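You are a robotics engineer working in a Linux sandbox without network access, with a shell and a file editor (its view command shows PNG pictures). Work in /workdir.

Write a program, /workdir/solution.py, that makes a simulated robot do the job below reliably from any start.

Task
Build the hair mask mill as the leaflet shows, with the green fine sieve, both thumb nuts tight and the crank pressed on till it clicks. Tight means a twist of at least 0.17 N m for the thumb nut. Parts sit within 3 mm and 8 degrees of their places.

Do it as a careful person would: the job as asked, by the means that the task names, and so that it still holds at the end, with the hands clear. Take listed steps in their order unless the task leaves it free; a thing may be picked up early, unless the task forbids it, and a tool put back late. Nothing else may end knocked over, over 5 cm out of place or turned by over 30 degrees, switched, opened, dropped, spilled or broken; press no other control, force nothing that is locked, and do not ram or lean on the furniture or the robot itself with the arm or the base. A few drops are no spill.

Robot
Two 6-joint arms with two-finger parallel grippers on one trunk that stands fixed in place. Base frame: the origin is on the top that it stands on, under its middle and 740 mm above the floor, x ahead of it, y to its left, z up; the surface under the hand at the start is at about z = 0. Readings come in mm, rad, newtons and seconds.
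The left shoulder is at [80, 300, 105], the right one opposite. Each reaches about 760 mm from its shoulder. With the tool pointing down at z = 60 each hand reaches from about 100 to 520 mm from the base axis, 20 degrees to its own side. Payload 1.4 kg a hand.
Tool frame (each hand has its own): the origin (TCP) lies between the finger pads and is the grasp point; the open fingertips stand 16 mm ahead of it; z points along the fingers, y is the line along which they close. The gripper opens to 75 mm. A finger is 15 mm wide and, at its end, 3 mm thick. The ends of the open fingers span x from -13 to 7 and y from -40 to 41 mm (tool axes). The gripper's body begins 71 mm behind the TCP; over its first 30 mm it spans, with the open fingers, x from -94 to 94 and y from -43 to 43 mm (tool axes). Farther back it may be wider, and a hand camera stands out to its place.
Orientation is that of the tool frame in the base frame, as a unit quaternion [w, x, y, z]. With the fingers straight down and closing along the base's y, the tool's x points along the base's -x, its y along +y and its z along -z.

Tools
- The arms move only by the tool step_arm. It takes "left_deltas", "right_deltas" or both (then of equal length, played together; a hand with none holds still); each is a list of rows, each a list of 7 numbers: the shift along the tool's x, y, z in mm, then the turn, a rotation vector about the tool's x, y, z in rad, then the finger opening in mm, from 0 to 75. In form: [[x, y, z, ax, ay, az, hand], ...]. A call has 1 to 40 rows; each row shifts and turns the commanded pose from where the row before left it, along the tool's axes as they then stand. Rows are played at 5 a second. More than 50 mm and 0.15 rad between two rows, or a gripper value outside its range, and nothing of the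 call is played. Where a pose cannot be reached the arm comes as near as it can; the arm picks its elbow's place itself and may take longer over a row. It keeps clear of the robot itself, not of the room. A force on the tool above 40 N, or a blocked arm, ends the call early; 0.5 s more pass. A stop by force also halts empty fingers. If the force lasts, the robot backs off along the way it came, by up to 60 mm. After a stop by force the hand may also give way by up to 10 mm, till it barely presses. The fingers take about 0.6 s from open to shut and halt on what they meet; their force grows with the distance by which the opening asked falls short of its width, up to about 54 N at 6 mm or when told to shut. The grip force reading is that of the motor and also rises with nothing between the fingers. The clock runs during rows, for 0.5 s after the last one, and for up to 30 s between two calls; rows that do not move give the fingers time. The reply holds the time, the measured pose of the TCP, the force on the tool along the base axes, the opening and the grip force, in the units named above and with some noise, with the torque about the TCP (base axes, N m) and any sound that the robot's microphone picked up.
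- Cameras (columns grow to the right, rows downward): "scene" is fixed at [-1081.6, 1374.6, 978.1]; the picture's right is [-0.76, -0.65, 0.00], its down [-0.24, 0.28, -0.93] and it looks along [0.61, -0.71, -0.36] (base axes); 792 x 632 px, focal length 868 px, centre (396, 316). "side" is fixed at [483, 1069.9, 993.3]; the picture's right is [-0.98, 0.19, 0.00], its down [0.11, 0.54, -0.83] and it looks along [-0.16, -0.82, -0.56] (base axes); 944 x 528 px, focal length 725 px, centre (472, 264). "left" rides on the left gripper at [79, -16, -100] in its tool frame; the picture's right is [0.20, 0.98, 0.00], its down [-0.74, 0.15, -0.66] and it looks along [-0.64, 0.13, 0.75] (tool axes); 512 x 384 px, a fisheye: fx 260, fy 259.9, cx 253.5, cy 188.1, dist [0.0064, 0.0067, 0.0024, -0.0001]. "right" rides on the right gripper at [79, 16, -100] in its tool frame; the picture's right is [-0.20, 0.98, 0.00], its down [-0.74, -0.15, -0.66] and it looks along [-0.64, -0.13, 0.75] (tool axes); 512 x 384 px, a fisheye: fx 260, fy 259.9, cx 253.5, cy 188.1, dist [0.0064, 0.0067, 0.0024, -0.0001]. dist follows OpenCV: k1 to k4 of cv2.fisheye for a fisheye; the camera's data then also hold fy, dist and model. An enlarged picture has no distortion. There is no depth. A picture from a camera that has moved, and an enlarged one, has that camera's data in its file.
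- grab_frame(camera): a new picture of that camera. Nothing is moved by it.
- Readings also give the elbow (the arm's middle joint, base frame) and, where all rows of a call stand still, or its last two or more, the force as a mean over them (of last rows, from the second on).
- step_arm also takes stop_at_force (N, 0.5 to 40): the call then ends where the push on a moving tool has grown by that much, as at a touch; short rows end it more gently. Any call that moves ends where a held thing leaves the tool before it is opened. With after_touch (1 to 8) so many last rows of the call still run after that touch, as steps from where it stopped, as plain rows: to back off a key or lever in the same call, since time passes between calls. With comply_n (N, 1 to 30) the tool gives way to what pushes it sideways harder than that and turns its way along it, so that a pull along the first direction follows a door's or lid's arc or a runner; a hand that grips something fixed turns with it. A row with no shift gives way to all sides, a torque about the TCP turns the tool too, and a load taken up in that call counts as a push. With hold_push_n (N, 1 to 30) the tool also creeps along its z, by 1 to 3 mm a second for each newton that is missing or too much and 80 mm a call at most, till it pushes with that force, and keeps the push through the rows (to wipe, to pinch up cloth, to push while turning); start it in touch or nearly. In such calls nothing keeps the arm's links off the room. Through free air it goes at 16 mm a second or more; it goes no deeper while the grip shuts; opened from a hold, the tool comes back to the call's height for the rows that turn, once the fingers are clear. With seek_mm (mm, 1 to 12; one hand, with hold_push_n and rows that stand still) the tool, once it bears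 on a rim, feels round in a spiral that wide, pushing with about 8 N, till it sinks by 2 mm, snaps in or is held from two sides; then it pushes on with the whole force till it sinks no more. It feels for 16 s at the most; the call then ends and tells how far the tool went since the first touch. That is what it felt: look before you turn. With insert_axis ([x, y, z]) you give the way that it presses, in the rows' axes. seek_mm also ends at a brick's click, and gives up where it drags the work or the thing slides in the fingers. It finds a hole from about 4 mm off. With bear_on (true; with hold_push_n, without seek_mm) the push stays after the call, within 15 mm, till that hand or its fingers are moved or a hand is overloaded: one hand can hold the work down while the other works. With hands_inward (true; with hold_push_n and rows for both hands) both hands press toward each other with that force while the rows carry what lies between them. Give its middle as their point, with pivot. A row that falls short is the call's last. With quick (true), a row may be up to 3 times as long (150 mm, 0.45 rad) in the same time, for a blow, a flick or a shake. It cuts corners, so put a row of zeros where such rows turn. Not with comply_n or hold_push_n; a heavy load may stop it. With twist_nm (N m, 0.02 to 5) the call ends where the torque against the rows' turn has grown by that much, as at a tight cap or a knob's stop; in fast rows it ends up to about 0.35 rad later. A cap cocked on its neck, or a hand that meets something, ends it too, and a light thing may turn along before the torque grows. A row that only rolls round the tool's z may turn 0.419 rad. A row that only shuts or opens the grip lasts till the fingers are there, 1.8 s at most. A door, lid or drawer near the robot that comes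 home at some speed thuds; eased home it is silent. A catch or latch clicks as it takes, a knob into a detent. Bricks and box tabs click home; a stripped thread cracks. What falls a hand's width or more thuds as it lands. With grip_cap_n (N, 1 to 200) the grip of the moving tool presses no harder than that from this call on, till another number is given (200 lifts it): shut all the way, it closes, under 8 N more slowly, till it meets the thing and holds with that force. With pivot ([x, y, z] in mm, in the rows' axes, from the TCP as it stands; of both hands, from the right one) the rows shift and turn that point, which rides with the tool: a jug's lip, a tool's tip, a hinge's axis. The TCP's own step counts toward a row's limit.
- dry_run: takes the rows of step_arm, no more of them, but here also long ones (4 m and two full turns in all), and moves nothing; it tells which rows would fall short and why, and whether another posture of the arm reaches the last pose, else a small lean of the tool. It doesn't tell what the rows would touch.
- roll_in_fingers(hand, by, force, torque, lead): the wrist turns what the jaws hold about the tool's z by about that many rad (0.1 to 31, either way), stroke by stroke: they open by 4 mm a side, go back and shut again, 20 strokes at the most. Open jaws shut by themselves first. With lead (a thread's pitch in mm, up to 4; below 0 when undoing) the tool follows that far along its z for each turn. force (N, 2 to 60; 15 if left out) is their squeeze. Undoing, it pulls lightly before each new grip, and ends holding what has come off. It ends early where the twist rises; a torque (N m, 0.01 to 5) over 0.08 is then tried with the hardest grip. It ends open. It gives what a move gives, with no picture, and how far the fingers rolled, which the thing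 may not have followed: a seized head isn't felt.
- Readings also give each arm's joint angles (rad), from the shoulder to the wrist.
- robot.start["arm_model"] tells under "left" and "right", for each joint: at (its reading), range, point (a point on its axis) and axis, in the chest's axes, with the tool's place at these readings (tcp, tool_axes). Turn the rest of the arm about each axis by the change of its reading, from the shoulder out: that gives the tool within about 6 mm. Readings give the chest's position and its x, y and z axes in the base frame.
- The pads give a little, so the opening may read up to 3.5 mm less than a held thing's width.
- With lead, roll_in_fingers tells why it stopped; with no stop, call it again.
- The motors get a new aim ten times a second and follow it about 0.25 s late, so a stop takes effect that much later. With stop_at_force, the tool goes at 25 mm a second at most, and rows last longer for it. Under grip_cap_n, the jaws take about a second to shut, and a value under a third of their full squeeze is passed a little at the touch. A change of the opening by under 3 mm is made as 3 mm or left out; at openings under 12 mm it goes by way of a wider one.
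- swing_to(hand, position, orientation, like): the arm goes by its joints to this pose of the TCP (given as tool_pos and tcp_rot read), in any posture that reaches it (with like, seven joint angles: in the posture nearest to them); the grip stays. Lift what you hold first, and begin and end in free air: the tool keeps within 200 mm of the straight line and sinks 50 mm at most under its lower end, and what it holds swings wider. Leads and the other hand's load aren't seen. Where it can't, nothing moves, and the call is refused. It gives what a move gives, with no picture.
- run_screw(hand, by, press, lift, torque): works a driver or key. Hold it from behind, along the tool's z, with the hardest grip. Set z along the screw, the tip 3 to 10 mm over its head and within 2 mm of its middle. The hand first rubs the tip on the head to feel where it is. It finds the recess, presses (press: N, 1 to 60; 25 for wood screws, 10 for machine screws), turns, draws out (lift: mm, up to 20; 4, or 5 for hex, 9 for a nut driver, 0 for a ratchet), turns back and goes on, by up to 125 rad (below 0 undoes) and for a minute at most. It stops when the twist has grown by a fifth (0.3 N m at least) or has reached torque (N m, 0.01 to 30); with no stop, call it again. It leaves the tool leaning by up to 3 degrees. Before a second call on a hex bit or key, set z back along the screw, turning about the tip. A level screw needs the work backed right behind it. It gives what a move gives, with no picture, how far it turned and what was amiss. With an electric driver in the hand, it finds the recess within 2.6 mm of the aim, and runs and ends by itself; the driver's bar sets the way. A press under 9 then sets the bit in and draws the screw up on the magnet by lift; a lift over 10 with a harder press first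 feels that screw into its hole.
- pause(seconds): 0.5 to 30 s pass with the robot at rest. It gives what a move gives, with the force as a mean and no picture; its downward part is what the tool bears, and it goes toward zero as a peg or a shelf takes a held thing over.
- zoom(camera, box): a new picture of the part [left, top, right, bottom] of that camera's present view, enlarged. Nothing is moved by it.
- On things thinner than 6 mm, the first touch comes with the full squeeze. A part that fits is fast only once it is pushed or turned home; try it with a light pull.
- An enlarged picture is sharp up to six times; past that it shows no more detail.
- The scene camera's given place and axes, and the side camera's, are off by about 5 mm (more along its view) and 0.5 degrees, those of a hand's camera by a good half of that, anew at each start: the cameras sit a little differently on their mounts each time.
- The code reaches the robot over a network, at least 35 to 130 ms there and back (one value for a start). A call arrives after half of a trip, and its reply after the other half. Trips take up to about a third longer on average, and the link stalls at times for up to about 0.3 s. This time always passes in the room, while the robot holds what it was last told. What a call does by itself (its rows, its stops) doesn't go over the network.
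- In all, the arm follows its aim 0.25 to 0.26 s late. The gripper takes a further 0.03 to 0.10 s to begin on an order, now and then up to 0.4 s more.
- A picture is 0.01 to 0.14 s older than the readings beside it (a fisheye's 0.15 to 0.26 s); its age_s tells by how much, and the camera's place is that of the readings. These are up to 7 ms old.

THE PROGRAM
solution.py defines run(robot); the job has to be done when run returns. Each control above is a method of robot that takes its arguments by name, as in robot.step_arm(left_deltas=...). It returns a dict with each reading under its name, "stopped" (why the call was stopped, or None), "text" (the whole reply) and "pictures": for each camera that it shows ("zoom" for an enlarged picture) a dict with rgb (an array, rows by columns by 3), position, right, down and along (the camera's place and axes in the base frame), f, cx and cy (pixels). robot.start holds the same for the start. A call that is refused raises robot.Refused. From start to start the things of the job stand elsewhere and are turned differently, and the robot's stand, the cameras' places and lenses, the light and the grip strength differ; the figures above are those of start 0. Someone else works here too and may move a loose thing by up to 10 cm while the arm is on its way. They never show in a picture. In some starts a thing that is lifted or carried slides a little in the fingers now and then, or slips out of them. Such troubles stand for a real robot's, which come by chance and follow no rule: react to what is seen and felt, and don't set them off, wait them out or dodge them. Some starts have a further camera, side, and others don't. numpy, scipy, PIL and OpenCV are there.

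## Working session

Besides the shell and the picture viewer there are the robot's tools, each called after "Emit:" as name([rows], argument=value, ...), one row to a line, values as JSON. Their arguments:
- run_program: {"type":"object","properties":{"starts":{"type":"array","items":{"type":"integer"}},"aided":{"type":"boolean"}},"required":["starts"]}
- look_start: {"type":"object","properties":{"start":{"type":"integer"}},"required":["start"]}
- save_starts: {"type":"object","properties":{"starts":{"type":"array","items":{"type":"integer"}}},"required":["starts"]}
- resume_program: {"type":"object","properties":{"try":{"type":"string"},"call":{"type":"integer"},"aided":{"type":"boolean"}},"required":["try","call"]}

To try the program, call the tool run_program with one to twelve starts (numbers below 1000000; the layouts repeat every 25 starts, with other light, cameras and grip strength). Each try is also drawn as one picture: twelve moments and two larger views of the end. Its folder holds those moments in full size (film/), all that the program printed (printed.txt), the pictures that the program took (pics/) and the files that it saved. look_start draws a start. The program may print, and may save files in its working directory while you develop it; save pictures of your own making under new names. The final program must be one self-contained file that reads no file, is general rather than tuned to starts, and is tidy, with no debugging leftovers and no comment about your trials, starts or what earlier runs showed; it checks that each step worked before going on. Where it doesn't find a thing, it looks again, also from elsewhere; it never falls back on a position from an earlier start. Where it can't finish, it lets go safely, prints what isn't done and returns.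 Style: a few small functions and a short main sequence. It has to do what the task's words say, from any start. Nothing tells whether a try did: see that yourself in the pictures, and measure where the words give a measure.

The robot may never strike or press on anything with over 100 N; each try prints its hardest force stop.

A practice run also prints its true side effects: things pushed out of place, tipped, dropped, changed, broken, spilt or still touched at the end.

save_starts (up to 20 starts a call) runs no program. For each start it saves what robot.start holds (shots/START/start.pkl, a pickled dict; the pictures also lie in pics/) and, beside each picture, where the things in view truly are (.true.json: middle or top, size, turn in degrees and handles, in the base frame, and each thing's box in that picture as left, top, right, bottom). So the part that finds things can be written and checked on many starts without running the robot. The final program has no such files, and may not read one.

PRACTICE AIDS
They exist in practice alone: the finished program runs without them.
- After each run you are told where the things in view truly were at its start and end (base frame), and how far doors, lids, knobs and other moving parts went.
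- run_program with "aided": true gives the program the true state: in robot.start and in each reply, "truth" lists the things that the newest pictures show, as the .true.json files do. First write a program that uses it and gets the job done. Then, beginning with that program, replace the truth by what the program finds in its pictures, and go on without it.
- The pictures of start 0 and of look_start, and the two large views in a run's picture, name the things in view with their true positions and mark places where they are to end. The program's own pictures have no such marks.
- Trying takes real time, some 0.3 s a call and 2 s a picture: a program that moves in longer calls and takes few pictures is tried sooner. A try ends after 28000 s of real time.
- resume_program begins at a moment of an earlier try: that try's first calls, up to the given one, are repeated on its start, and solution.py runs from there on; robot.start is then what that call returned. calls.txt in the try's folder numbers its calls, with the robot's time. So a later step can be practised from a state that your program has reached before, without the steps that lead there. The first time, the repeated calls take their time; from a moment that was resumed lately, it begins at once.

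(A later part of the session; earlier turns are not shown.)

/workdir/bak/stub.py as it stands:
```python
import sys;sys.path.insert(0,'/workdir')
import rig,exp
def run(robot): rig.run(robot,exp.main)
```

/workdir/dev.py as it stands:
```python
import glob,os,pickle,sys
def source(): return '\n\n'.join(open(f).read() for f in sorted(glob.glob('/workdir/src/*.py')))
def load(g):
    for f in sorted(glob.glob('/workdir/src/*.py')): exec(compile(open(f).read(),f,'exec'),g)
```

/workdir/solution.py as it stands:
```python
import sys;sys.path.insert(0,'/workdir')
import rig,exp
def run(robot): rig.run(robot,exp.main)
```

```bash
cd /workdir && ls && cat cfg.json && wc -l src/*.py && cat var.py && cat build.py
```

```text
__pycache__
a.txt
an1.py
b.txt
bak
base.py
build.py
c2.pkl
c2.py
c3.py
c_finger.py
c_parts.py
cal.py
calib.py
cfg.json
ck.py
col.py
d1.py
d2.py
d3.py
d4.py
d5.py
d6.py
dev.py
e1.py
e2.py
e3.py
ed.py
exp.py
g1.py
g2.py
g3.py
g4.pkl
g4.py
g5.py
g6.py
geo.py
h1.py
harness.py
kin.py
lay.py
mont.py
o1.py
o2.py
o3.py
o4.py
o5.py
o6.py
off.py
ov.py
p1.py
p2.py
p3.py
p4.py
p5.py
p6.py
p7.py
pics
r
rig.py
rp.py
rt.py
runs
sag.py
sc11.pkl
sc12.pkl
sc14.pkl
sc21.pkl
sc22.pkl
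sc3.pkl
sc5.pkl
sc9.pkl
seg.py
sets.py
shots
sm.py
solution.py
src
standfits.pkl
start0
sv11.pkl
sv12.pkl
sv14.pkl
sv21.pkl
sv22.pkl
sv3.pkl
sv5.pkl
sv9.pkl
svy.py
svy2.py
t1.py
t2.py
t3.py
t4.py
t5.py
t6.py
var.py
vis.py
{"skip":1,"keep":0}
  191 src/1_geometry.py
  108 src/2_shapes.py
  142 src/3_camera.py
   47 src/4_filter.py
  268 src/5_arm.py
  229 src/6_scene.py
  221 src/7_planning.py
  331 src/8_skills.py
  104 src/9_main.py
 1641 total
import copy
m=rig.m;V=os.environ['V'].split(',')
def moved(E,T):
    R=T[:3,:3].T;return np.c_[m.apply(T,E[:,:3]),E[:,3:6]@R,E[:,6:9]@R,E[:,9:12]@R,E[:,12]]
class Assembly:
    def __init__(s,members):
        s.members,s.middle,s.radius=members,m.STAND.middle,m.STAND.radius
        s.edges=np.concatenate([moved(sh.edges,T) for sh,T in members])
    def holds(s,points):
        return np.any([sh.holds(m.apply(m.inv(T),points)) for sh,T in s.members],axis=0)
if 'fade' in V or 'fade0' in V:
    def arrive(scene):
        for p in scene.mounted()[1:]:
            scene.belief.fade(p.own,0. if 'fade0' in V else .7,m.spread(.8,.8,.4+.2*p.kind.proud,.6,.6,3 if p.kind.folds in(0,3) else .6))
    m.arrive=arrive
if 'asm' in V:
    old=m.Scene.screens
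    def screens(s,picture,part):
        r=old(s,picture,part)
        return [x for x in r if not any(x[0] is p.shape for p in s.mounted()) ] + [x for x in r if False] if isinstance(part.shape,Assembly) else r
    def screens(s,picture,part):
        if not isinstance(part.shape,Assembly): return old(s,picture,part)
        k=s.known;s.known=lambda:[p for p in k() if p not in s.mounted()]
        try: return old(s,picture,part)
        finally: del s.known
    m.Scene.screens=screens
    def watch_stand(scene,pictures):
        st=scene.stand;whole=copy.copy(st);whole.shape=Assembly([(p.shape,m.inv(st.pose())@p.pose()) for p in scene.mounted()])
        whole.score=getattr(scene,'ws',1.);E=m.MODEL_ERROR
        upd=scene.belief.update;scene.belief.update=lambda a,b,c,d:upd(a,b,c,d*(25 if 'tight' not in V else 4))
        try: seen=scene.observe(whole,pictures,jump=m.NUDGED)
        finally: del scene.belief.update
        scene.ws=whole.score
        parts=scene.mounted()
        if not any([scene.observe(p,pictures) for p in parts]): raise m.Trouble('lost')
    m.watch_stand=watch_stand
import dev,sys,shutil
if sys.argv[1]=='final': open('/workdir/solution.py','w').write(dev.source())
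else: shutil.copy('/workdir/bak/stub.py','/workdir/solution.py')
```

```bash
cd /workdir && cat src/6_scene.py src/8_skills.py
```

```text
# ---------------------------------------------------------------- the scene

MODEL_ERROR = np.diag(spread(.1, .1, .1, .1, .1, .1) ** 2)
FAIR_FIT, GOOD_FIT = .33, .42
CELLS = np.moveaxis(np.mgrid[-20:760:10, -880:760:10, 4:480:10], 0, -1).astype(float)
ON_TABLE = spread(100, 100, .2, .15, .15, 20)


class Part:
    """A part of the mill. It lies on the table, or its parent is the stand or the arm that holds it."""

    def __init__(self, kind, belief):
        self.kind, self.shape, self.belief = kind, kind.shape, belief
        self.own, self.parent, self.place, self.score = belief.add(ON_TABLE), None, None, 1.
        self.size = belief.add(np.array([.15 / min(self.shape.radius, 50)]))

    @property
    def slots(self):
        return np.r_[self.own, self.parent.slots] if self.parent else self.own

    def pose(self, x=None):
        x = self.belief.x if x is None else x
        T = about(apply(self.place, self.shape.middle), twist(x[self.own])) @ self.place
        return self.parent.pose(x) @ T if self.parent else T

    def put(self, parent, place, sigmas):
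        self.parent, self.place = parent, place
        self.belief.fade(self.own, 0, sigmas)

    def hand_over(self, parent, sigmas):
        """Tie the part to another parent where it is, and allow for a little movement."""
        belief = self.belief
        T, before = belief.predict(self.pose, self.slots, belief.x)
        self.parent, self.place, belief.x[self.own] = parent, inv(parent.pose()) @ T if parent else T, 0
        after, F = belief.predict(self.pose, self.slots, belief.x)[1], np.eye(len(belief.x))
        F[self.own] += np.linalg.solve(after[:, self.own], before - after)
        belief.P = F @ belief.P @ F.T
        belief.loosen(self.own, sigmas)

    def seen_in(self, picture):
        """The part's pose in a camera's frame as a function of the corrections, and the slots that matter."""
        def model(x):
            T = inv(picture.arm.camera(x, picture.q)) @ self.pose(x)
            return shift(*apply(T, self.shape.middle) * -x[self.size]) @ T

        return model, np.union1d(picture.arm.slots, np.r_[self.slots, self.size])

    def gap(self, T, U):
        return norm(apply(T - U, [[0, 0, 0], self.shape.middle]), axis=1).max()

    def twin(self, T, reference):
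        """Of the poses that look the same as T, the one nearest to the reference."""
        R = inv(T) @ reference
        angle = np.arctan2(R[1, 0] - R[0, 1], R[0, 0] + R[1, 1])
        step = 2 * np.pi / self.kind.folds if self.kind.folds else 1e-6
        return T @ turn("z", np.round(angle / step) * step)


def patches(tint):
    """The outline of each tinted patch, and how far it reaches in the directions of the compass."""
    for level in (.5, .75, 1, 1.25, 1.5):
        mask = cv2.morphologyEx((tint > level).astype(np.uint8), cv2.MORPH_CLOSE, np.ones((3, 3)))
        outlines, nesting = cv2.findContours(mask, cv2.RETR_CCOMP, cv2.CHAIN_APPROX_NONE)
        for k, outline in enumerate(outlines):
            if len(outline) > 14 and nesting[0, k, 3] < 0:
                yield (outline[:, 0] @ COMPASS.T).max(0) + .5, outline


def share_around(mask, outline):
    """How much of a band round an outline lies in a mask."""
    inside = cv2.fillConvexPoly(np.zeros(mask.shape, np.uint8), cv2.convexHull(outline), 1)
    return mask[cv2.dilate(inside, np.ones((17, 17))) > cv2.dilate(inside, np.ones((7, 7)))].mean()


def guesses(part, picture):
    """(Quality, pose) for each way that the part on the table would explain a patch of its colour."""
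    camera, wood = picture.arm.camera(part.belief.x, picture.q), picture.wood(-.25)
    for reach, outline in patches(part.kind.tint(*picture.colours)):
        pixel = reach @ COMPASS * 2 / len(COMPASS)
        ray, reach = camera[:3, :3] @ picture.ray(pixel), reach - COMPASS @ pixel
        for rest in part.kind.rests:
            middle = apply(rest, part.shape.patch).mean(0)
            distance = (middle[2] - camera[2, 3]) / min(ray[2], -.01)
            if distance > 700 or not .3 < reach.mean() * distance / picture.focal[0] / part.shape.radius < 1.5:
                continue
            spot = camera[:3, 3] + distance * ray - [0, 0, middle[2]]
            poses = np.array([shift(*spot) @ turn("z", a) @ shift(-middle[0], -middle[1]) @ rest
                              for a in np.arange(0, 360, 6) * DEG])
            seen = inv(camera) @ poses
            points = part.shape.patch @ seen[:, :3, :3].transpose(0, 2, 1) + seen[:, None, :3, 3]
            miss = (picture.project(points) @ COMPASS.T).max(1) - COMPASS @ pixel - reach
            off = miss @ COMPASS * 2 / len(COMPASS)
            miss -= off @ COMPASS.T
            error = np.hypot(miss.std(1), .4 * miss.mean(1)) / (.6 + .04 * reach.mean())
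            for k in {error[:30].argmin(), 30 + error[30:].argmin()} if part.kind.folds == 1 else [error.argmin()]:
                back = camera[:3, :3] @ picture.ray(pixel - off[k])
                move = back * distance * ray[2] / back[2] - distance * ray
                if error[k] < 2:
                    yield share_around(wood, outline) * np.exp(-.5 * error[k] ** 2), shift(*move) @ poses[k]


class Scene:
    """The arms and the parts, and what the cameras tell about them."""

    def __init__(self, robot):
        self.belief = Filter()
        self.arms = [Arm(robot, "right", -1, self.belief), Arm(robot, "left", 1, self.belief)]
        self.parts = [Part(kind, self.belief) for kind in KIT]
        self.stand, self.shunned = self.parts[0], []
        self.room, self.free = np.full(CELLS.shape[:3], 99.), np.zeros(CELLS.shape[:3], bool)

    def known(self):
        lost = [part for part in self.parts if part.place is None]
        return [part for part in self.parts if part not in lost and part.parent not in lost]

    def mounted(self):
        return [part for part in self.parts if part is self.stand or part.parent is self.stand]

    def screens(self, picture, part):
        """What may hide a part in a picture, with its pose in the camera's frame."""
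        x = self.belief.x
        eye, tool = inv(picture.arm.camera(x, picture.q)), picture.arm.pose(x, picture.q)
        sight = unit(apply(eye @ part.pose(), part.shape.middle))
        things = [(fingers(round(picture.width)), eye @ tool), (BODY, eye @ tool)]
        things += [(other.shape, eye @ other.pose()) for other in self.known() if other is not part]
        return [(shape, T) for shape, T in things
                if norm(np.cross(apply(T, shape.middle), sight)) < shape.radius + part.shape.radius]

    def fit(self, part, pictures, starts=()):
        """The best plausible fit of a part to pictures from one place, begun where it is expected and at starts."""
        pictures[0].arm.drift(pictures[0].q)
        expected, J = self.belief.predict(*part.seen_in(pictures[0]), self.belief.x)
        S = J @ self.belief.P @ J.T + MODEL_ERROR
        stiffness, screens = np.linalg.inv(S), self.screens(pictures[0], part)

        def surprise(T, slack):
            v = untwist(inv(expected) @ T)
            return v @ np.linalg.solve(S + np.diag(slack ** 2), v)

        reach = np.clip(2 * np.sqrt(np.trace(S[:3, :3]) / 2), 1.5, min(6, part.shape.radius / 4))
        starts = [expected] + [part.twin(expected @ inv(part.pose()) @ T, expected) for T in starts]
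        fits = [fit_edges(pictures, part.shape, T, expected, stiffness, screens, reach)
                for T in starts if surprise(T, spread(3, 3, 3, 3, 3, 6)) < 30]
        return max((fit for fit in fits if surprise(fit.pose, np.zeros(6)) < 40),
                   key=lambda fit: fit.score, default=Fit(expected))

    def observe(self, part, pictures, starts=(), jump=None, doubt=.06, least=FAIR_FIT):
        """Correct the belief by a part's edges, allowing for a jump if that fits clearly better. Tells whether they were seen."""
        fit = self.fit(part, pictures, starts)
        if jump is not None and fit.score < max(part.score - .05, GOOD_FIT + .03):
            before = self.belief.P.copy()
            self.belief.loosen(part.own, jump)
            others = [shift(*step) @ part.pose() for step in np.r_[np.eye(3), -np.eye(3)] * jump[:3]]
            moved = self.fit(part, pictures, [*starts, *others])
            better = moved.score > max(fit.score + max(doubt, 1.2 / np.sqrt(moved.count)), GOOD_FIT)
            fit, self.belief.P = (moved, self.belief.P) if better else (fit, before)
        if fit.score > least:
            part.score = fit.score
            self.belief.update(*part.seen_in(pictures[0]), fit, MODEL_ERROR)
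        return fit.score > least

    def sightings(self, part, picture, hints):
        """(Weight, pose) for each free place on the table where a picture seems to show a part."""
        taken, found = [other.pose() for other in self.known() if other is not part and not other.parent], []
        for quality, T in sorted([*guesses(part, picture), *hints], key=lambda guess: -guess[0]):
            if quality > .1 and all(part.gap(T, U) > 8 for U in taken):
                taken.append(T)
                part.put(None, T, ON_TABLE)
                fit = self.fit(part, [picture])
                found.append((np.sqrt(quality) * (fit.score - GOOD_FIT) * (fit.count > 25), T))
        return [(weight, T) for weight, T in found if weight > 0]

    def find(self, part, pictures):
        """Search pictures for a part on the table and take the place that they agree on most."""
        hints, near = [] if part.place is None else [(.3, part.pose())], max(12, .4 * part.shape.radius)
        found = [self.sightings(part, picture, hints) for picture in pictures]
        ranked = [(weight + sum(max((w for w, U in some if part.gap(T, U) < near), default=0) for some in found), k, T)
                  for k, some in enumerate(found) for weight, T in some]
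        part.place = None
        if ranked:
            _, first, T = max(ranked, key=lambda entry: entry[0])
            part.put(None, part.twin(T, turn("z", -90 * DEG)) if part is self.stand else T, ON_TABLE)
            for k in sorted(range(len(pictures)), key=lambda k: (k != first, not found[k])):
                self.observe(part, [pictures[k]], [U for _, U in found[k]])
        return bool(ranked)

    def balance(self, pictures):
        """Learn the colour that each camera sees the wood in."""
        spots = box(np.arange(100, 450, 10), np.arange(-300, 300, 10), [0])
        for arm in self.arms:
            colours = []
            for picture in (picture for picture in pictures if picture.arm is arm):
                X = apply(inv(arm.camera(self.belief.x, picture.q)), spots)
                colours += list(picture.rgb[tuple(picture.project(X[picture.shows(X)]).astype(int).T[::-1])])
            colours = np.array(colours, float)
            arm.wood = np.median(colours[colours[:, 1] > .7 * np.percentile(colours[:, 1], 75)], 0)

    def meet_fingers(self, picture):
        """Learn how a camera sits on its hand from a picture of the open fingers."""
        arm = picture.arm

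        def model(x):
            return inv(arm.mount @ twist(x[arm.errors[3]]))

        expected, J = self.belief.predict(model, arm.errors[3], self.belief.x)
        stiffness = np.linalg.inv(J @ self.belief.P @ J.T + MODEL_ERROR)
        fit = max((fit_edges([picture], fingers(round(picture.width, 1)), shift(*off) @ expected, expected, stiffness, (), 2.5)
                   for off in box((-3, 0, 3), (-3, 0, 3), (-5, 0, 5))), key=lambda fit: fit.score)
        if fit.score > .36:
            self.belief.update(model, arm.errors[3], fit, 9 * MODEL_ERROR)
        return fit.score > .36

    def carve(self, pictures):
        """Map the other things in the room: they may be wherever no camera saw past to the bare table."""
        cells, free = CELLS, self.free
        for picture in pictures:
            X = apply(inv(picture.arm.camera(self.belief.x, picture.q)), cells[:, :, :30])
            shown = picture.shows(X)
            free[:, :, :30][shown] |= picture.table()[tuple(picture.project(X[shown]).astype(int).T[::-1])]
        footprints = np.concatenate([apply(part.pose(), part.shape.points)[:, :2] for part in self.known()])
        free[cKDTree(footprints).query(cells[:, :, 0, :2])[0] < 28] = True
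        x, y, z = np.moveaxis(cells, -1, 0)
        free |= (x < 140) & (abs(y) < 400) & (z > 110) & ((abs(y) > 25) | (x > 45 - .3 * z))  # over the robot's own feet
        solid = ~np.logical_or.accumulate(free, axis=2)
        self.room = 10 * np.where(solid, 1 - distance_transform_edt(solid), distance_transform_edt(~solid))

    def clearance(self, points):
        """How far some points are from the other things in the room."""
        return map_coordinates(self.room, (points - CELLS[0, 0, 0]).T / 10, order=1, mode="nearest")
# ---------------------------------------------------------------- moving and looking

VIEWS = np.array([[-.05, -.24, 1.72, 1.37, .66, .82], [.82, .1, 1.07, 1.3, .45, 1.46], [.71, -.02, 1.78, .41, .46, 1.89],
                  [-.14, -.06, 1.73, 1.24, .58, 1.93], [.42, -.36, 1.98, 1.38, .56, 1.92],
                  [.16, -.81, 2.09, 1.08, -.49, 1.7], [.38, -.18, 1.92, 1.39, -.81, -1.7]])
WORKPLACE = np.array([300., -100, 0])
FREE, EMPTY = 1e3, 2.5
NUDGED = spread(4, 4, .2, .15, .15, 6)
PITCH, NUT_OPENING = 1., 33
TIGHT, DRAG = .2, .12  # N m: the twist of a tight nut, and the least that the joints add to it
SLID = spread(2.5, 2.5, 2.5, 5, 5, 5)
PROBES = [(0, 0), (0, 0), (1.7, 0), (-1.7, 0), (0, 1.7), (0, -1.7)]


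def park(scene, arm):
    if norm(arm.q - PARKED) > .1:
        arm.follow(Space(scene, arm).route(PARKED, arm.opening))


def travel(scene, arm, goal, opening=None):
    """Go through free air to some joint angles, after the other arm has made room."""
    if goal is None:
        raise Trouble(f"the {arm.name} arm cannot reach that far")
    park(scene, scene.arms[arm is scene.arms[0]])
    arm.follow(Space(scene, arm).route(goal, max(arm.opening, opening or 0)), opening)


def admissible(scene, part, hold):
    """Whether the robot would let an arm come down to a hold and stir there without meeting itself."""
    arm, tool = hold.arm, hold.pose @ hold.grip.tool
    park(scene, scene.arms[arm is scene.arms[0]])
    top, q = (arm.reach(shift(z=z) @ tool) for z in (headroom(part, hold.pose, hold.grip), 0))
    stirs = q + 1.5 * DEG * np.r_[np.eye(6)[:4], -np.eye(6)[:4]]
    return arm.allows([*(np.r_[a[0], PARKED[1:4], a[4:]] for a in (arm.q, q)), top, *stirs], hold.grip.opening)


def choose(scene, part):
    """The best plan for a part that the robot admits, or None."""
    for _ in range(40):
        holds = plan(scene, part)
        barred = [hold for hold in holds or () if not admissible(scene, part, hold)]
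        if not barred:
            return holds
        scene.shunned += [(hold.arm, hold.pose @ hold.grip.tool, 10) for hold in barred]


def views(scene):
    return [(arm, view * [-arm.side, 1, 1, 1, -arm.side, -arm.side]) for arm in scene.arms for view in VIEWS]


def survey(scene):
    """Find all parts and map the room."""
    pictures = []
    for arm in scene.arms[::-1]:
        arm.follow([arm.q - .35 * SHOULDER, RAISED])
        scene.meet_fingers(arm.zoom([150, 110, 370, 260]))
    for arm in scene.arms:
        for view in (view for other, view in views(scene) if other is arm):
            arm.follow([view], 0)
            pictures.append(arm.picture())
        arm.follow([PARKED])
    scene.balance(pictures)
    for part in scene.parts:
        scene.find(part, pictures)
    scene.carve(pictures)


def search(scene, part, near):
    """Look for a part from one viewpoint after another, those that show a place best first."""
    def remoteness(entry):
        X = apply(inv(entry[0].camera(scene.belief.x, entry[1])), near)
        return norm(X) * (1 + 2 * (1 - unit(X)[2])) + 150 * (norm(entry[0].q - PARKED) < .1)

    pictures = []
    for arm, view in sorted(views(scene), key=remoteness):
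        travel(scene, arm, view, 0)
        pictures.append(arm.picture())
        if len(pictures) in (2, 4, 8, 14) and scene.find(part, pictures):
            return scene.carve(pictures)
    raise Trouble(f"the {part.kind.name} was not found")


def look(arm, part, *more):
    """A plain picture, and one enlarged round a part and some more points."""
    return [arm.picture(), arm.picture(np.vstack([apply(part.pose(), part.shape.points), *more]))]


def spot(scene, arm, part):
    """Look closely at a part that is to be picked up, and give up if it is not where it was."""
    before, pictures = part.pose(), look(arm, part)
    if len(part.kind.rests) > 1 or not scene.observe(part, pictures, jump=NUDGED):
        scene.find(part, pictures)
    if part.place is None or part.gap(part.pose(), before) > 15:
        raise Trouble(f"the {part.kind.name} is not where it was")


# ---------------------------------------------------------------- handling

def gripping(part, hold, rise=0.):
    """The tool's pose for a hold on a part where it is now, or straight over it."""
    return shift(z=rise) @ part.twin(part.pose(), hold.pose) @ hold.grip.tool


def grasp(scene, part, hold):
    """Sink the open fingers round a part and shut them."""
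    arm, grip = hold.arm, hold.grip
    arm.glide(gripping(part, hold))
    arm.settle(gripping(part, hold), [0, 0, FINGERTIP - 4], np.array([1, 1, 1, 25, 25, 25]), 1.5)
    arm.grip(0, grip_cap_n=part.kind.squeeze)
    if not -4.5 < arm.width - grip.width < 2.5:
        raise Trouble(f"the fingers missed the {part.kind.name}")
    held, arm.sounds = inv(part.pose()) @ gripping(part, hold), []
    part.hand_over(arm, spread(.7, 2, .7, 2, 2, 2))
    scene.belief.insist(lambda x: inv(arm.pose(x)) @ part.pose(x) @ held, part.slots, spread(FREE, .3, FREE, .7, FREE, .7))


def pick(scene, part, hold):
    """Take a part from the table."""
    arm, rise = hold.arm, headroom(part, hold.pose, hold.grip)
    travel(scene, arm, arm.reach(gripping(part, hold, rise)), hold.grip.opening)
    spot(scene, arm, part)
    arm.glide(gripping(part, hold, rise - 5), gripping(part, hold, 6))
    if not scene.observe(part, look(arm, part), jump=NUDGED):
        raise Trouble(f"the {part.kind.name} is no longer between the fingers")
    grasp(scene, part, hold)
    arm.rise(20)
    watch(scene, part, look(arm, part))


def watch(scene, part, pictures):
    """See how a part sits in the fingers."""
    if part.parent.width < EMPTY:
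        raise Trouble(f"the {part.kind.name} has slipped out of the fingers")
    scene.belief.loosen(part.own, spread(.15, .05, .15, .1, .4, .1))
    scene.observe(part, pictures, jump=SLID) or scene.observe(part, pictures, jump=3 * SLID)


def watch_stand(scene, pictures):
    """See where the stand is, by itself and by what is on it."""
    if not any([scene.observe(part, pictures, jump=NUDGED if part is scene.stand else None) for part in scene.mounted()]):
        scene.find(scene.stand, pictures)
        raise Trouble("the stand is not where it was")


def carrying(part, pose):
    """The tool's pose that brings a held part to a pose."""
    return pose @ inv(part.pose()) @ part.parent.pose()


def let_go(part, hold, parent, sigmas):
    """Open the fingers and rise clear of the part."""
    arm = hold.arm
    arm.grip(hold.grip.opening)
    part.hand_over(parent, sigmas)
    arm.rise(headroom(part, hold.pose, hold.grip))


def set_down(scene, part, hold):
    """Put a held part on the table."""
    arm = hold.arm
    pose = matching(part, hold.pose, hold)
    travel(scene, arm, arm.reach(carrying(part, shift(z=25) @ pose)))
    watch(scene, part, look(arm, part))
    arm.glide(carrying(part, shift(z=-2) @ pose))
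    let_go(part, hold, None, NUDGED)
    pose = part.pose() @ inv(hold.grip.tilt) if upright(pose) and hold.grip.tilt is not None else part.pose()
    rest = resting(part, pose)
    pose = pose @ inv(rest)
    part.put(None, shift(*pose[:2, 3]) @ turn("z", np.arctan2(pose[1, 0], pose[0, 0])) @ rest, ON_TABLE)


def matching(part, pose, hold):
    """Of the poses that look the same as a pose, the one that has the tool as planned."""
    return part.twin(pose, hold.pose @ hold.grip.tool @ inv(hold.arm.pose()) @ part.pose())


def line_up(scene, part, hold, mouth, guide, tolerance, probe):
    """Bring a held part just over a mouth, so that the shoulder alone can sink it in. Gives that way down."""
    arm, stand = hold.arm, scene.stand
    for attempt in range(6):
        pictures = look(arm, part, apply(over_seat(scene, part, hold, mouth), part.shape.points))
        watch(scene, part, pictures)
        watch_stand(scene, pictures)
        pose = over_seat(scene, part, hold, mouth)
        if guide is not stand:
            axis = guide.pose()
            pose[:2, 3] = apply(axis, [0, 0, pose[2, 3] - axis[2, 3]])[:2]
        q, nose = arm.reach(carrying(part, shift(*probe) @ pose)), (inv(arm.pose()) @ part.pose())[:3, 3]
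        if q is None:
            raise Trouble(f"the {part.kind.name} cannot be brought to its seat")
        down = SHOULDER / norm(pose[:2, 3] - arm.frames(scene.belief.x, q)[0, :2, 3])
        goal = arm.pose(None, q - HOVER * down)
        weights = np.array([1, 1, .3, 12, 12, {0: 5, 2: 50}.get(part.kind.folds, 15)])
        if arm.miss(goal, nose, weights) < tolerance * (1.3 + .15 * attempt):
            break
        if arm.miss(goal, nose, weights) > 3:
            arm.glide(goal)
        arm.settle(goal, nose, weights, tolerance)
    return down


def over_seat(scene, part, hold, rise):
    """A held part's pose at a height over its seat."""
    return matching(part, scene.stand.pose() @ shift(z=rise) @ hold.seat, hold)


def height(scene, part, seat):
    """How far a part is above its seat."""
    return (inv(scene.stand.pose() @ seat) @ part.pose())[2, 3]


def thread(scene, part, hold, mouth, guide, tolerance):
    """Lower a held part through a mouth; where it catches on the rim, lift it and try anew, then a little aside."""
    arm, depth = hold.arm, min(mouth - part.kind.proud + 1, 8)
    for probe in PROBES:
        down = line_up(scene, part, hold, mouth, guide, tolerance, probe)
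        goal = arm.q + down * (height(scene, part, hold.seat) - mouth + depth)
        arm.follow([goal], speed=.02, learn=False)
        if (goal - arm.q) @ SHOULDER > .3 * DEG:
            arm.nudge((goal - arm.q) * SHOULDER)
        pictures = look(arm, part)
        watch(scene, part, pictures)
        watch_stand(scene, pictures)
        if height(scene, part, hold.seat) < mouth - 2.5:
            return
        arm.follow([arm.q - down * (HOVER + 2)], learn=False)
    raise Trouble(f"the {part.kind.name} does not go on")


def fit_on(scene, part, hold):
    """Bring a held part over the stand and in through its mouths."""
    arm, entry = hold.arm, max(part.kind.mouths[0][0], 125 - hold.seat[2, 3]) + 15
    travel(scene, arm, arm.reach(carrying(part, over_seat(scene, part, hold, entry))))
    pictures = look(arm, part, apply(scene.stand.pose(), box((-POST_X, POST_X), [0], [STUD_TOP])))
    watch(scene, part, pictures)
    watch_stand(scene, pictures)
    for mouth, name, tolerance in part.kind.mouths:
        arm.glide(carrying(part, over_seat(scene, part, hold, mouth + HOVER + 2)))
        thread(scene, part, hold, mouth, next(other for other in scene.parts if other.kind.name == name), tolerance)


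def lower_home(scene, part, hold):
    """Lower a part that is on its guide the rest of the way, and let it go."""
    arm = hold.arm

    def left():
        return height(scene, part, hold.seat) - part.kind.proud

    if left() > 1:
        pose = over_seat(scene, part, hold, 0)
        pose[:3, 3] = part.pose()[:3, 3] - [0, 0, left() + 1]
        arm.glide(carrying(part, pose), speed=.03, learn=False)
    if part.kind.snaps:
        return press_home(scene, part, hold)
    if left() > 4:
        arm.press(6)
    if left() > 4:
        raise Trouble(f"the {part.kind.name} does not go down")
    let_go(part, hold, scene.stand, NUDGED)
    if not seated(scene, arm, part, hold.seat):
        raise Trouble(f"the {part.kind.name} does not sit on its seat")


def press_home(scene, part, hold):
    """Press a held part on, harder and harder, until it clicks, and let it go."""
    for force in (7, 13, 18, 23, 28, 32):
        hold.arm.press(force)
        if any("snap" in sound or "click" in sound for sound in hold.arm.sounds):
            let_go(part, hold, scene.stand, NUDGED)
            if not seated(scene, hold.arm, part, hold.seat):
                print(f"The {part.kind.name} has clicked, but was not seen to sit straight.")
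            return
    hold.arm.relax()
    raise Trouble(f"the {part.kind.name} does not click")


def seated(scene, arm, part, seat):
    """Look whether a part sits on its seat, or as far above it as it goes by itself."""
    proud = part.kind.proud
    place = part.twin(shift(z=proud) @ seat, inv(scene.stand.pose()) @ part.pose())
    part.put(scene.stand, place, spread(1.1, 1.1, .3 + .2 * proud, .6, .6, 3))
    scene.belief.loosen(scene.stand.own, spread(.7, .7, 0, 0, 0, .5))
    pictures = look(arm, part)
    for other in scene.mounted():
        if other is not part:
            scene.observe(other, pictures, jump=NUDGED if other is scene.stand else None)
    seen = scene.observe(part, pictures, jump=SLID, doubt=.12, least=part.kind.faintest)
    off = untwist(inv(part.twin(scene.stand.pose() @ place, part.pose())) @ part.pose())
    return seen and off[2] < 2 and norm(off[3:]) < (7 + proud) * DEG


def stroke(arm, path, firm):
    """Turn a nut along a path; with a firm grip, feel its twist as it goes. Tells how often it was that of a tight nut."""
    drag = max(-arm.torque, DRAG)
    arm.grip(0, grip_cap_n=48 if firm else 22)
    if abs(arm.width - THUMB_NUT.grips[0].width) > 2:
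        raise Trouble("the fingers missed the thumb nut")
    felt, leg = 0, 2 if firm else len(path)
    for k in range(1, len(path), leg):
        arm.follow(path[k:k + leg], ease=.05 if firm else .1, learn=False)
        felt += firm and arm.torque > drag + TIGHT
        if felt > 1:
            break
    arm.grip(NUT_OPENING)
    return felt


def tighten(scene, nut, seat, hold, headings):
    """Run a nut down its stud, stroke by stroke, until it sits on the bar and resists a firm twist."""
    arm, drop = hold.arm, PITCH * np.ptp(headings) / (2 * np.pi)

    def tool(heading, rise=0.):
        return shift(*nut.pose()[:3, 3]) @ shift(z=rise) @ turn("z", heading) @ hold.grip.tool

    def measure():
        scene.belief.loosen(nut.own, spread(.05, .05, .2, .1, .1, 0))
        watch_stand(scene, look(arm, nut))
        return height(scene, nut, seat)

    travel(scene, arm, arm.reach(tool(headings[0], 26)), NUT_OPENING)
    left = min(measure(), nut.kind.proud)
    arm.glide(tool(headings[0], 20), tool(headings[0]))
    for count in range(int(2 * nut.kind.proud / drop)):
        seen = measure()
        arm.settle(tool(headings[0]), [0, 0, FINGERTIP - 4], np.array([1, 1, .7, 10, 10, 2]), 1.5)
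        path = [arm.reading(tool(a, z - .3)) for a, z in zip(headings, np.linspace(0, -drop, len(headings)))]
        if stroke(arm, path, left - count * drop < drop + .3 and seen < drop + 1.3) > 1:
            return
        nut.place = shift(z=-np.clip(seen, 0, drop)) @ nut.place
        arm.follow([arm.reading(tool(a)) for a in headings[::-1]], ease=.04)
    raise Trouble("the thumb nut does not get tight")
```

```bash
cd /workdir && cat src/9_main.py src/4_filter.py
```

```text
# ---------------------------------------------------------------- the job

def retry(step, *arguments):
    """Carry out a step, up to three times."""
    for left in (2, 1, 0):
        try:
            return step(*arguments)
        except Trouble as trouble:
            if not left:
                raise
            print(f"Trying again: {trouble}.")


def recover(scene, part, first, second):
    """After a mishap, get the part back to where it was picked, or note that it is lost, and free the hand."""
    arm = first.arm
    if part.parent is scene.stand:
        with contextlib.suppress(Trouble):
            grasp(scene, part, second)
    if part.parent is arm and arm.width > EMPTY:
        arm.rise(45)
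        return set_down(scene, part, first)
    if part.parent is not None:
        part.parent = part.place = None
    with contextlib.suppress(Trouble):
        arm.grip(first.grip.opening)
        arm.rise(45)


def move(scene, part, first, second):
    """Pick a part and put it on a seat or on the table. Tells whether it sits on a seat."""
    hold = first
    try:
        pick(scene, part, first)
        hold = second
        if second.seat is None:
            set_down(scene, part, second)
        else:
            fit_on(scene, part, second)
            lower_home(scene, part, second)
        return second.seat is not None
    except Trouble as trouble:
        print(f"Trying again: {trouble}.")
        if hold.arm.width > EMPTY or part.parent is None:
            scene.shunned.append((hold.arm, hold.pose @ hold.grip.tool, 8))
        retry(recover, scene, part, first, second)
        return False


def mount(scene, part):
    """Bring a part to a seat on the stand, if need be by way of other places on the table. Gives the seat."""
    near = WORKPLACE
    for _ in range(12):
        for thing in (scene.stand, part):
            if thing.place is None:
                retry(search, scene, thing, near)
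        near, holds = part.pose()[:3, 3], choose(scene, part)
        if holds is None:
            part.place = None
        elif move(scene, part, *holds):
            return holds[1].seat
    raise Trouble(f"the {part.kind.name} could not be fitted")


def fasten(scene, nut, seat):
    """Tighten a nut; after a mishap the hand comes off it again."""
    if scene.stand.place is None:
        search(scene, scene.stand, WORKPLACE)
    hold, headings = longest_stroke(scene, nut)
    try:
        tighten(scene, nut, seat, hold, headings)
    finally:
        hold.arm.grip(NUT_OPENING)
        hold.arm.rise(26)


def withdraw(scene, arm):
    """Put down what a hand still holds, and park it."""
    for part in scene.known():
        if part.parent is arm:
            with contextlib.suppress(Trouble):
                arm.glide(shift(z=-apply(part.pose(), part.shape.points)[:, 2].min()) @ arm.pose(), stop_at_force=15)
            arm.grip(arm.width + 15)
            part.hand_over(None, NUDGED)
            arm.rise(60)
    park(scene, arm)


def run(robot):
    scene = Scene(robot)
    todo = scene.parts[1:]
    try:
        retry(survey, scene)
        while todo:
            seat = mount(scene, todo[0])
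            if todo[0].kind is THUMB_NUT:
                retry(fasten, scene, todo[0], seat)
            todo.pop(0)
    except (Trouble, robot.Refused) as trouble:
        print(f"Stopped: {trouble}.")
    for arm in scene.arms:
        with contextlib.suppress(Trouble):
            retry(withdraw, scene, arm)
    print(f"Not done: {', '.join(part.kind.name for part in todo)}." if todo else "The mill is built.")
# ---------------------------------------------------------------- estimation

def spread(*sigmas):
    """Standard deviations of a pose, given in mm and degrees."""
    return np.array(sigmas) * [1, 1, 1, DEG, DEG, DEG]


class Filter:
    """A Kalman filter over corrections x to the arms' readings and to the poses of the parts."""

    def __init__(self):
        self.x, self.P = np.zeros(0), np.zeros((0, 0))

    def add(self, sigmas):
        self.x, self.P = np.r_[self.x, 0 * sigmas], block_diag(self.P, np.diag(sigmas ** 2))
        return np.arange(len(self.x))[-len(sigmas):]

    def loosen(self, slots, sigmas):
        self.P[slots, slots] += sigmas ** 2

    def fade(self, slots, keep, sigmas):
        """Keep a share of what is known and draw the rest anew."""
        self.x[slots] *= keep
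        self.P[slots] *= keep
        self.P[:, slots] *= keep
        self.loosen(slots, sigmas * np.sqrt(1 - keep ** 2))

    def predict(self, model, slots, x):
        """A pose that depends on some slots of x, and its Jacobian."""
        T, pick = model(x), np.eye(len(x))[slots]
        return T, slopes(lambda v: untwist(inv(T) @ model(x + v @ pick)), np.zeros(len(slots))) @ pick

    def update(self, model, slots, fit, noise):
        """Take in what the edges in a picture say about a pose."""
        x = self.x
        for _ in range(3):
            T, J = self.predict(model, slots, x)
            gain = self.P @ J.T @ np.linalg.inv(np.eye(6) + fit.information @ (J @ self.P @ J.T + noise))
            x, last = self.x + gain @ (fit.pull - fit.information @ (untwist(inv(fit.pose) @ T) + J @ (self.x - x))), x
            if norm((J @ (x - last))[3:]) < .5 * DEG:
                break
        P = self.P - gain @ fit.information @ J @ self.P
        self.x, self.P = x, (P + P.T) / 2

    def insist(self, model, slots, sigmas):
        """Take in that a pose is about the identity."""
        self.update(model, slots, Fit(np.eye(4), 1., np.diag(sigmas ** -2), np.zeros(6)), np.zeros((6, 6)))
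```

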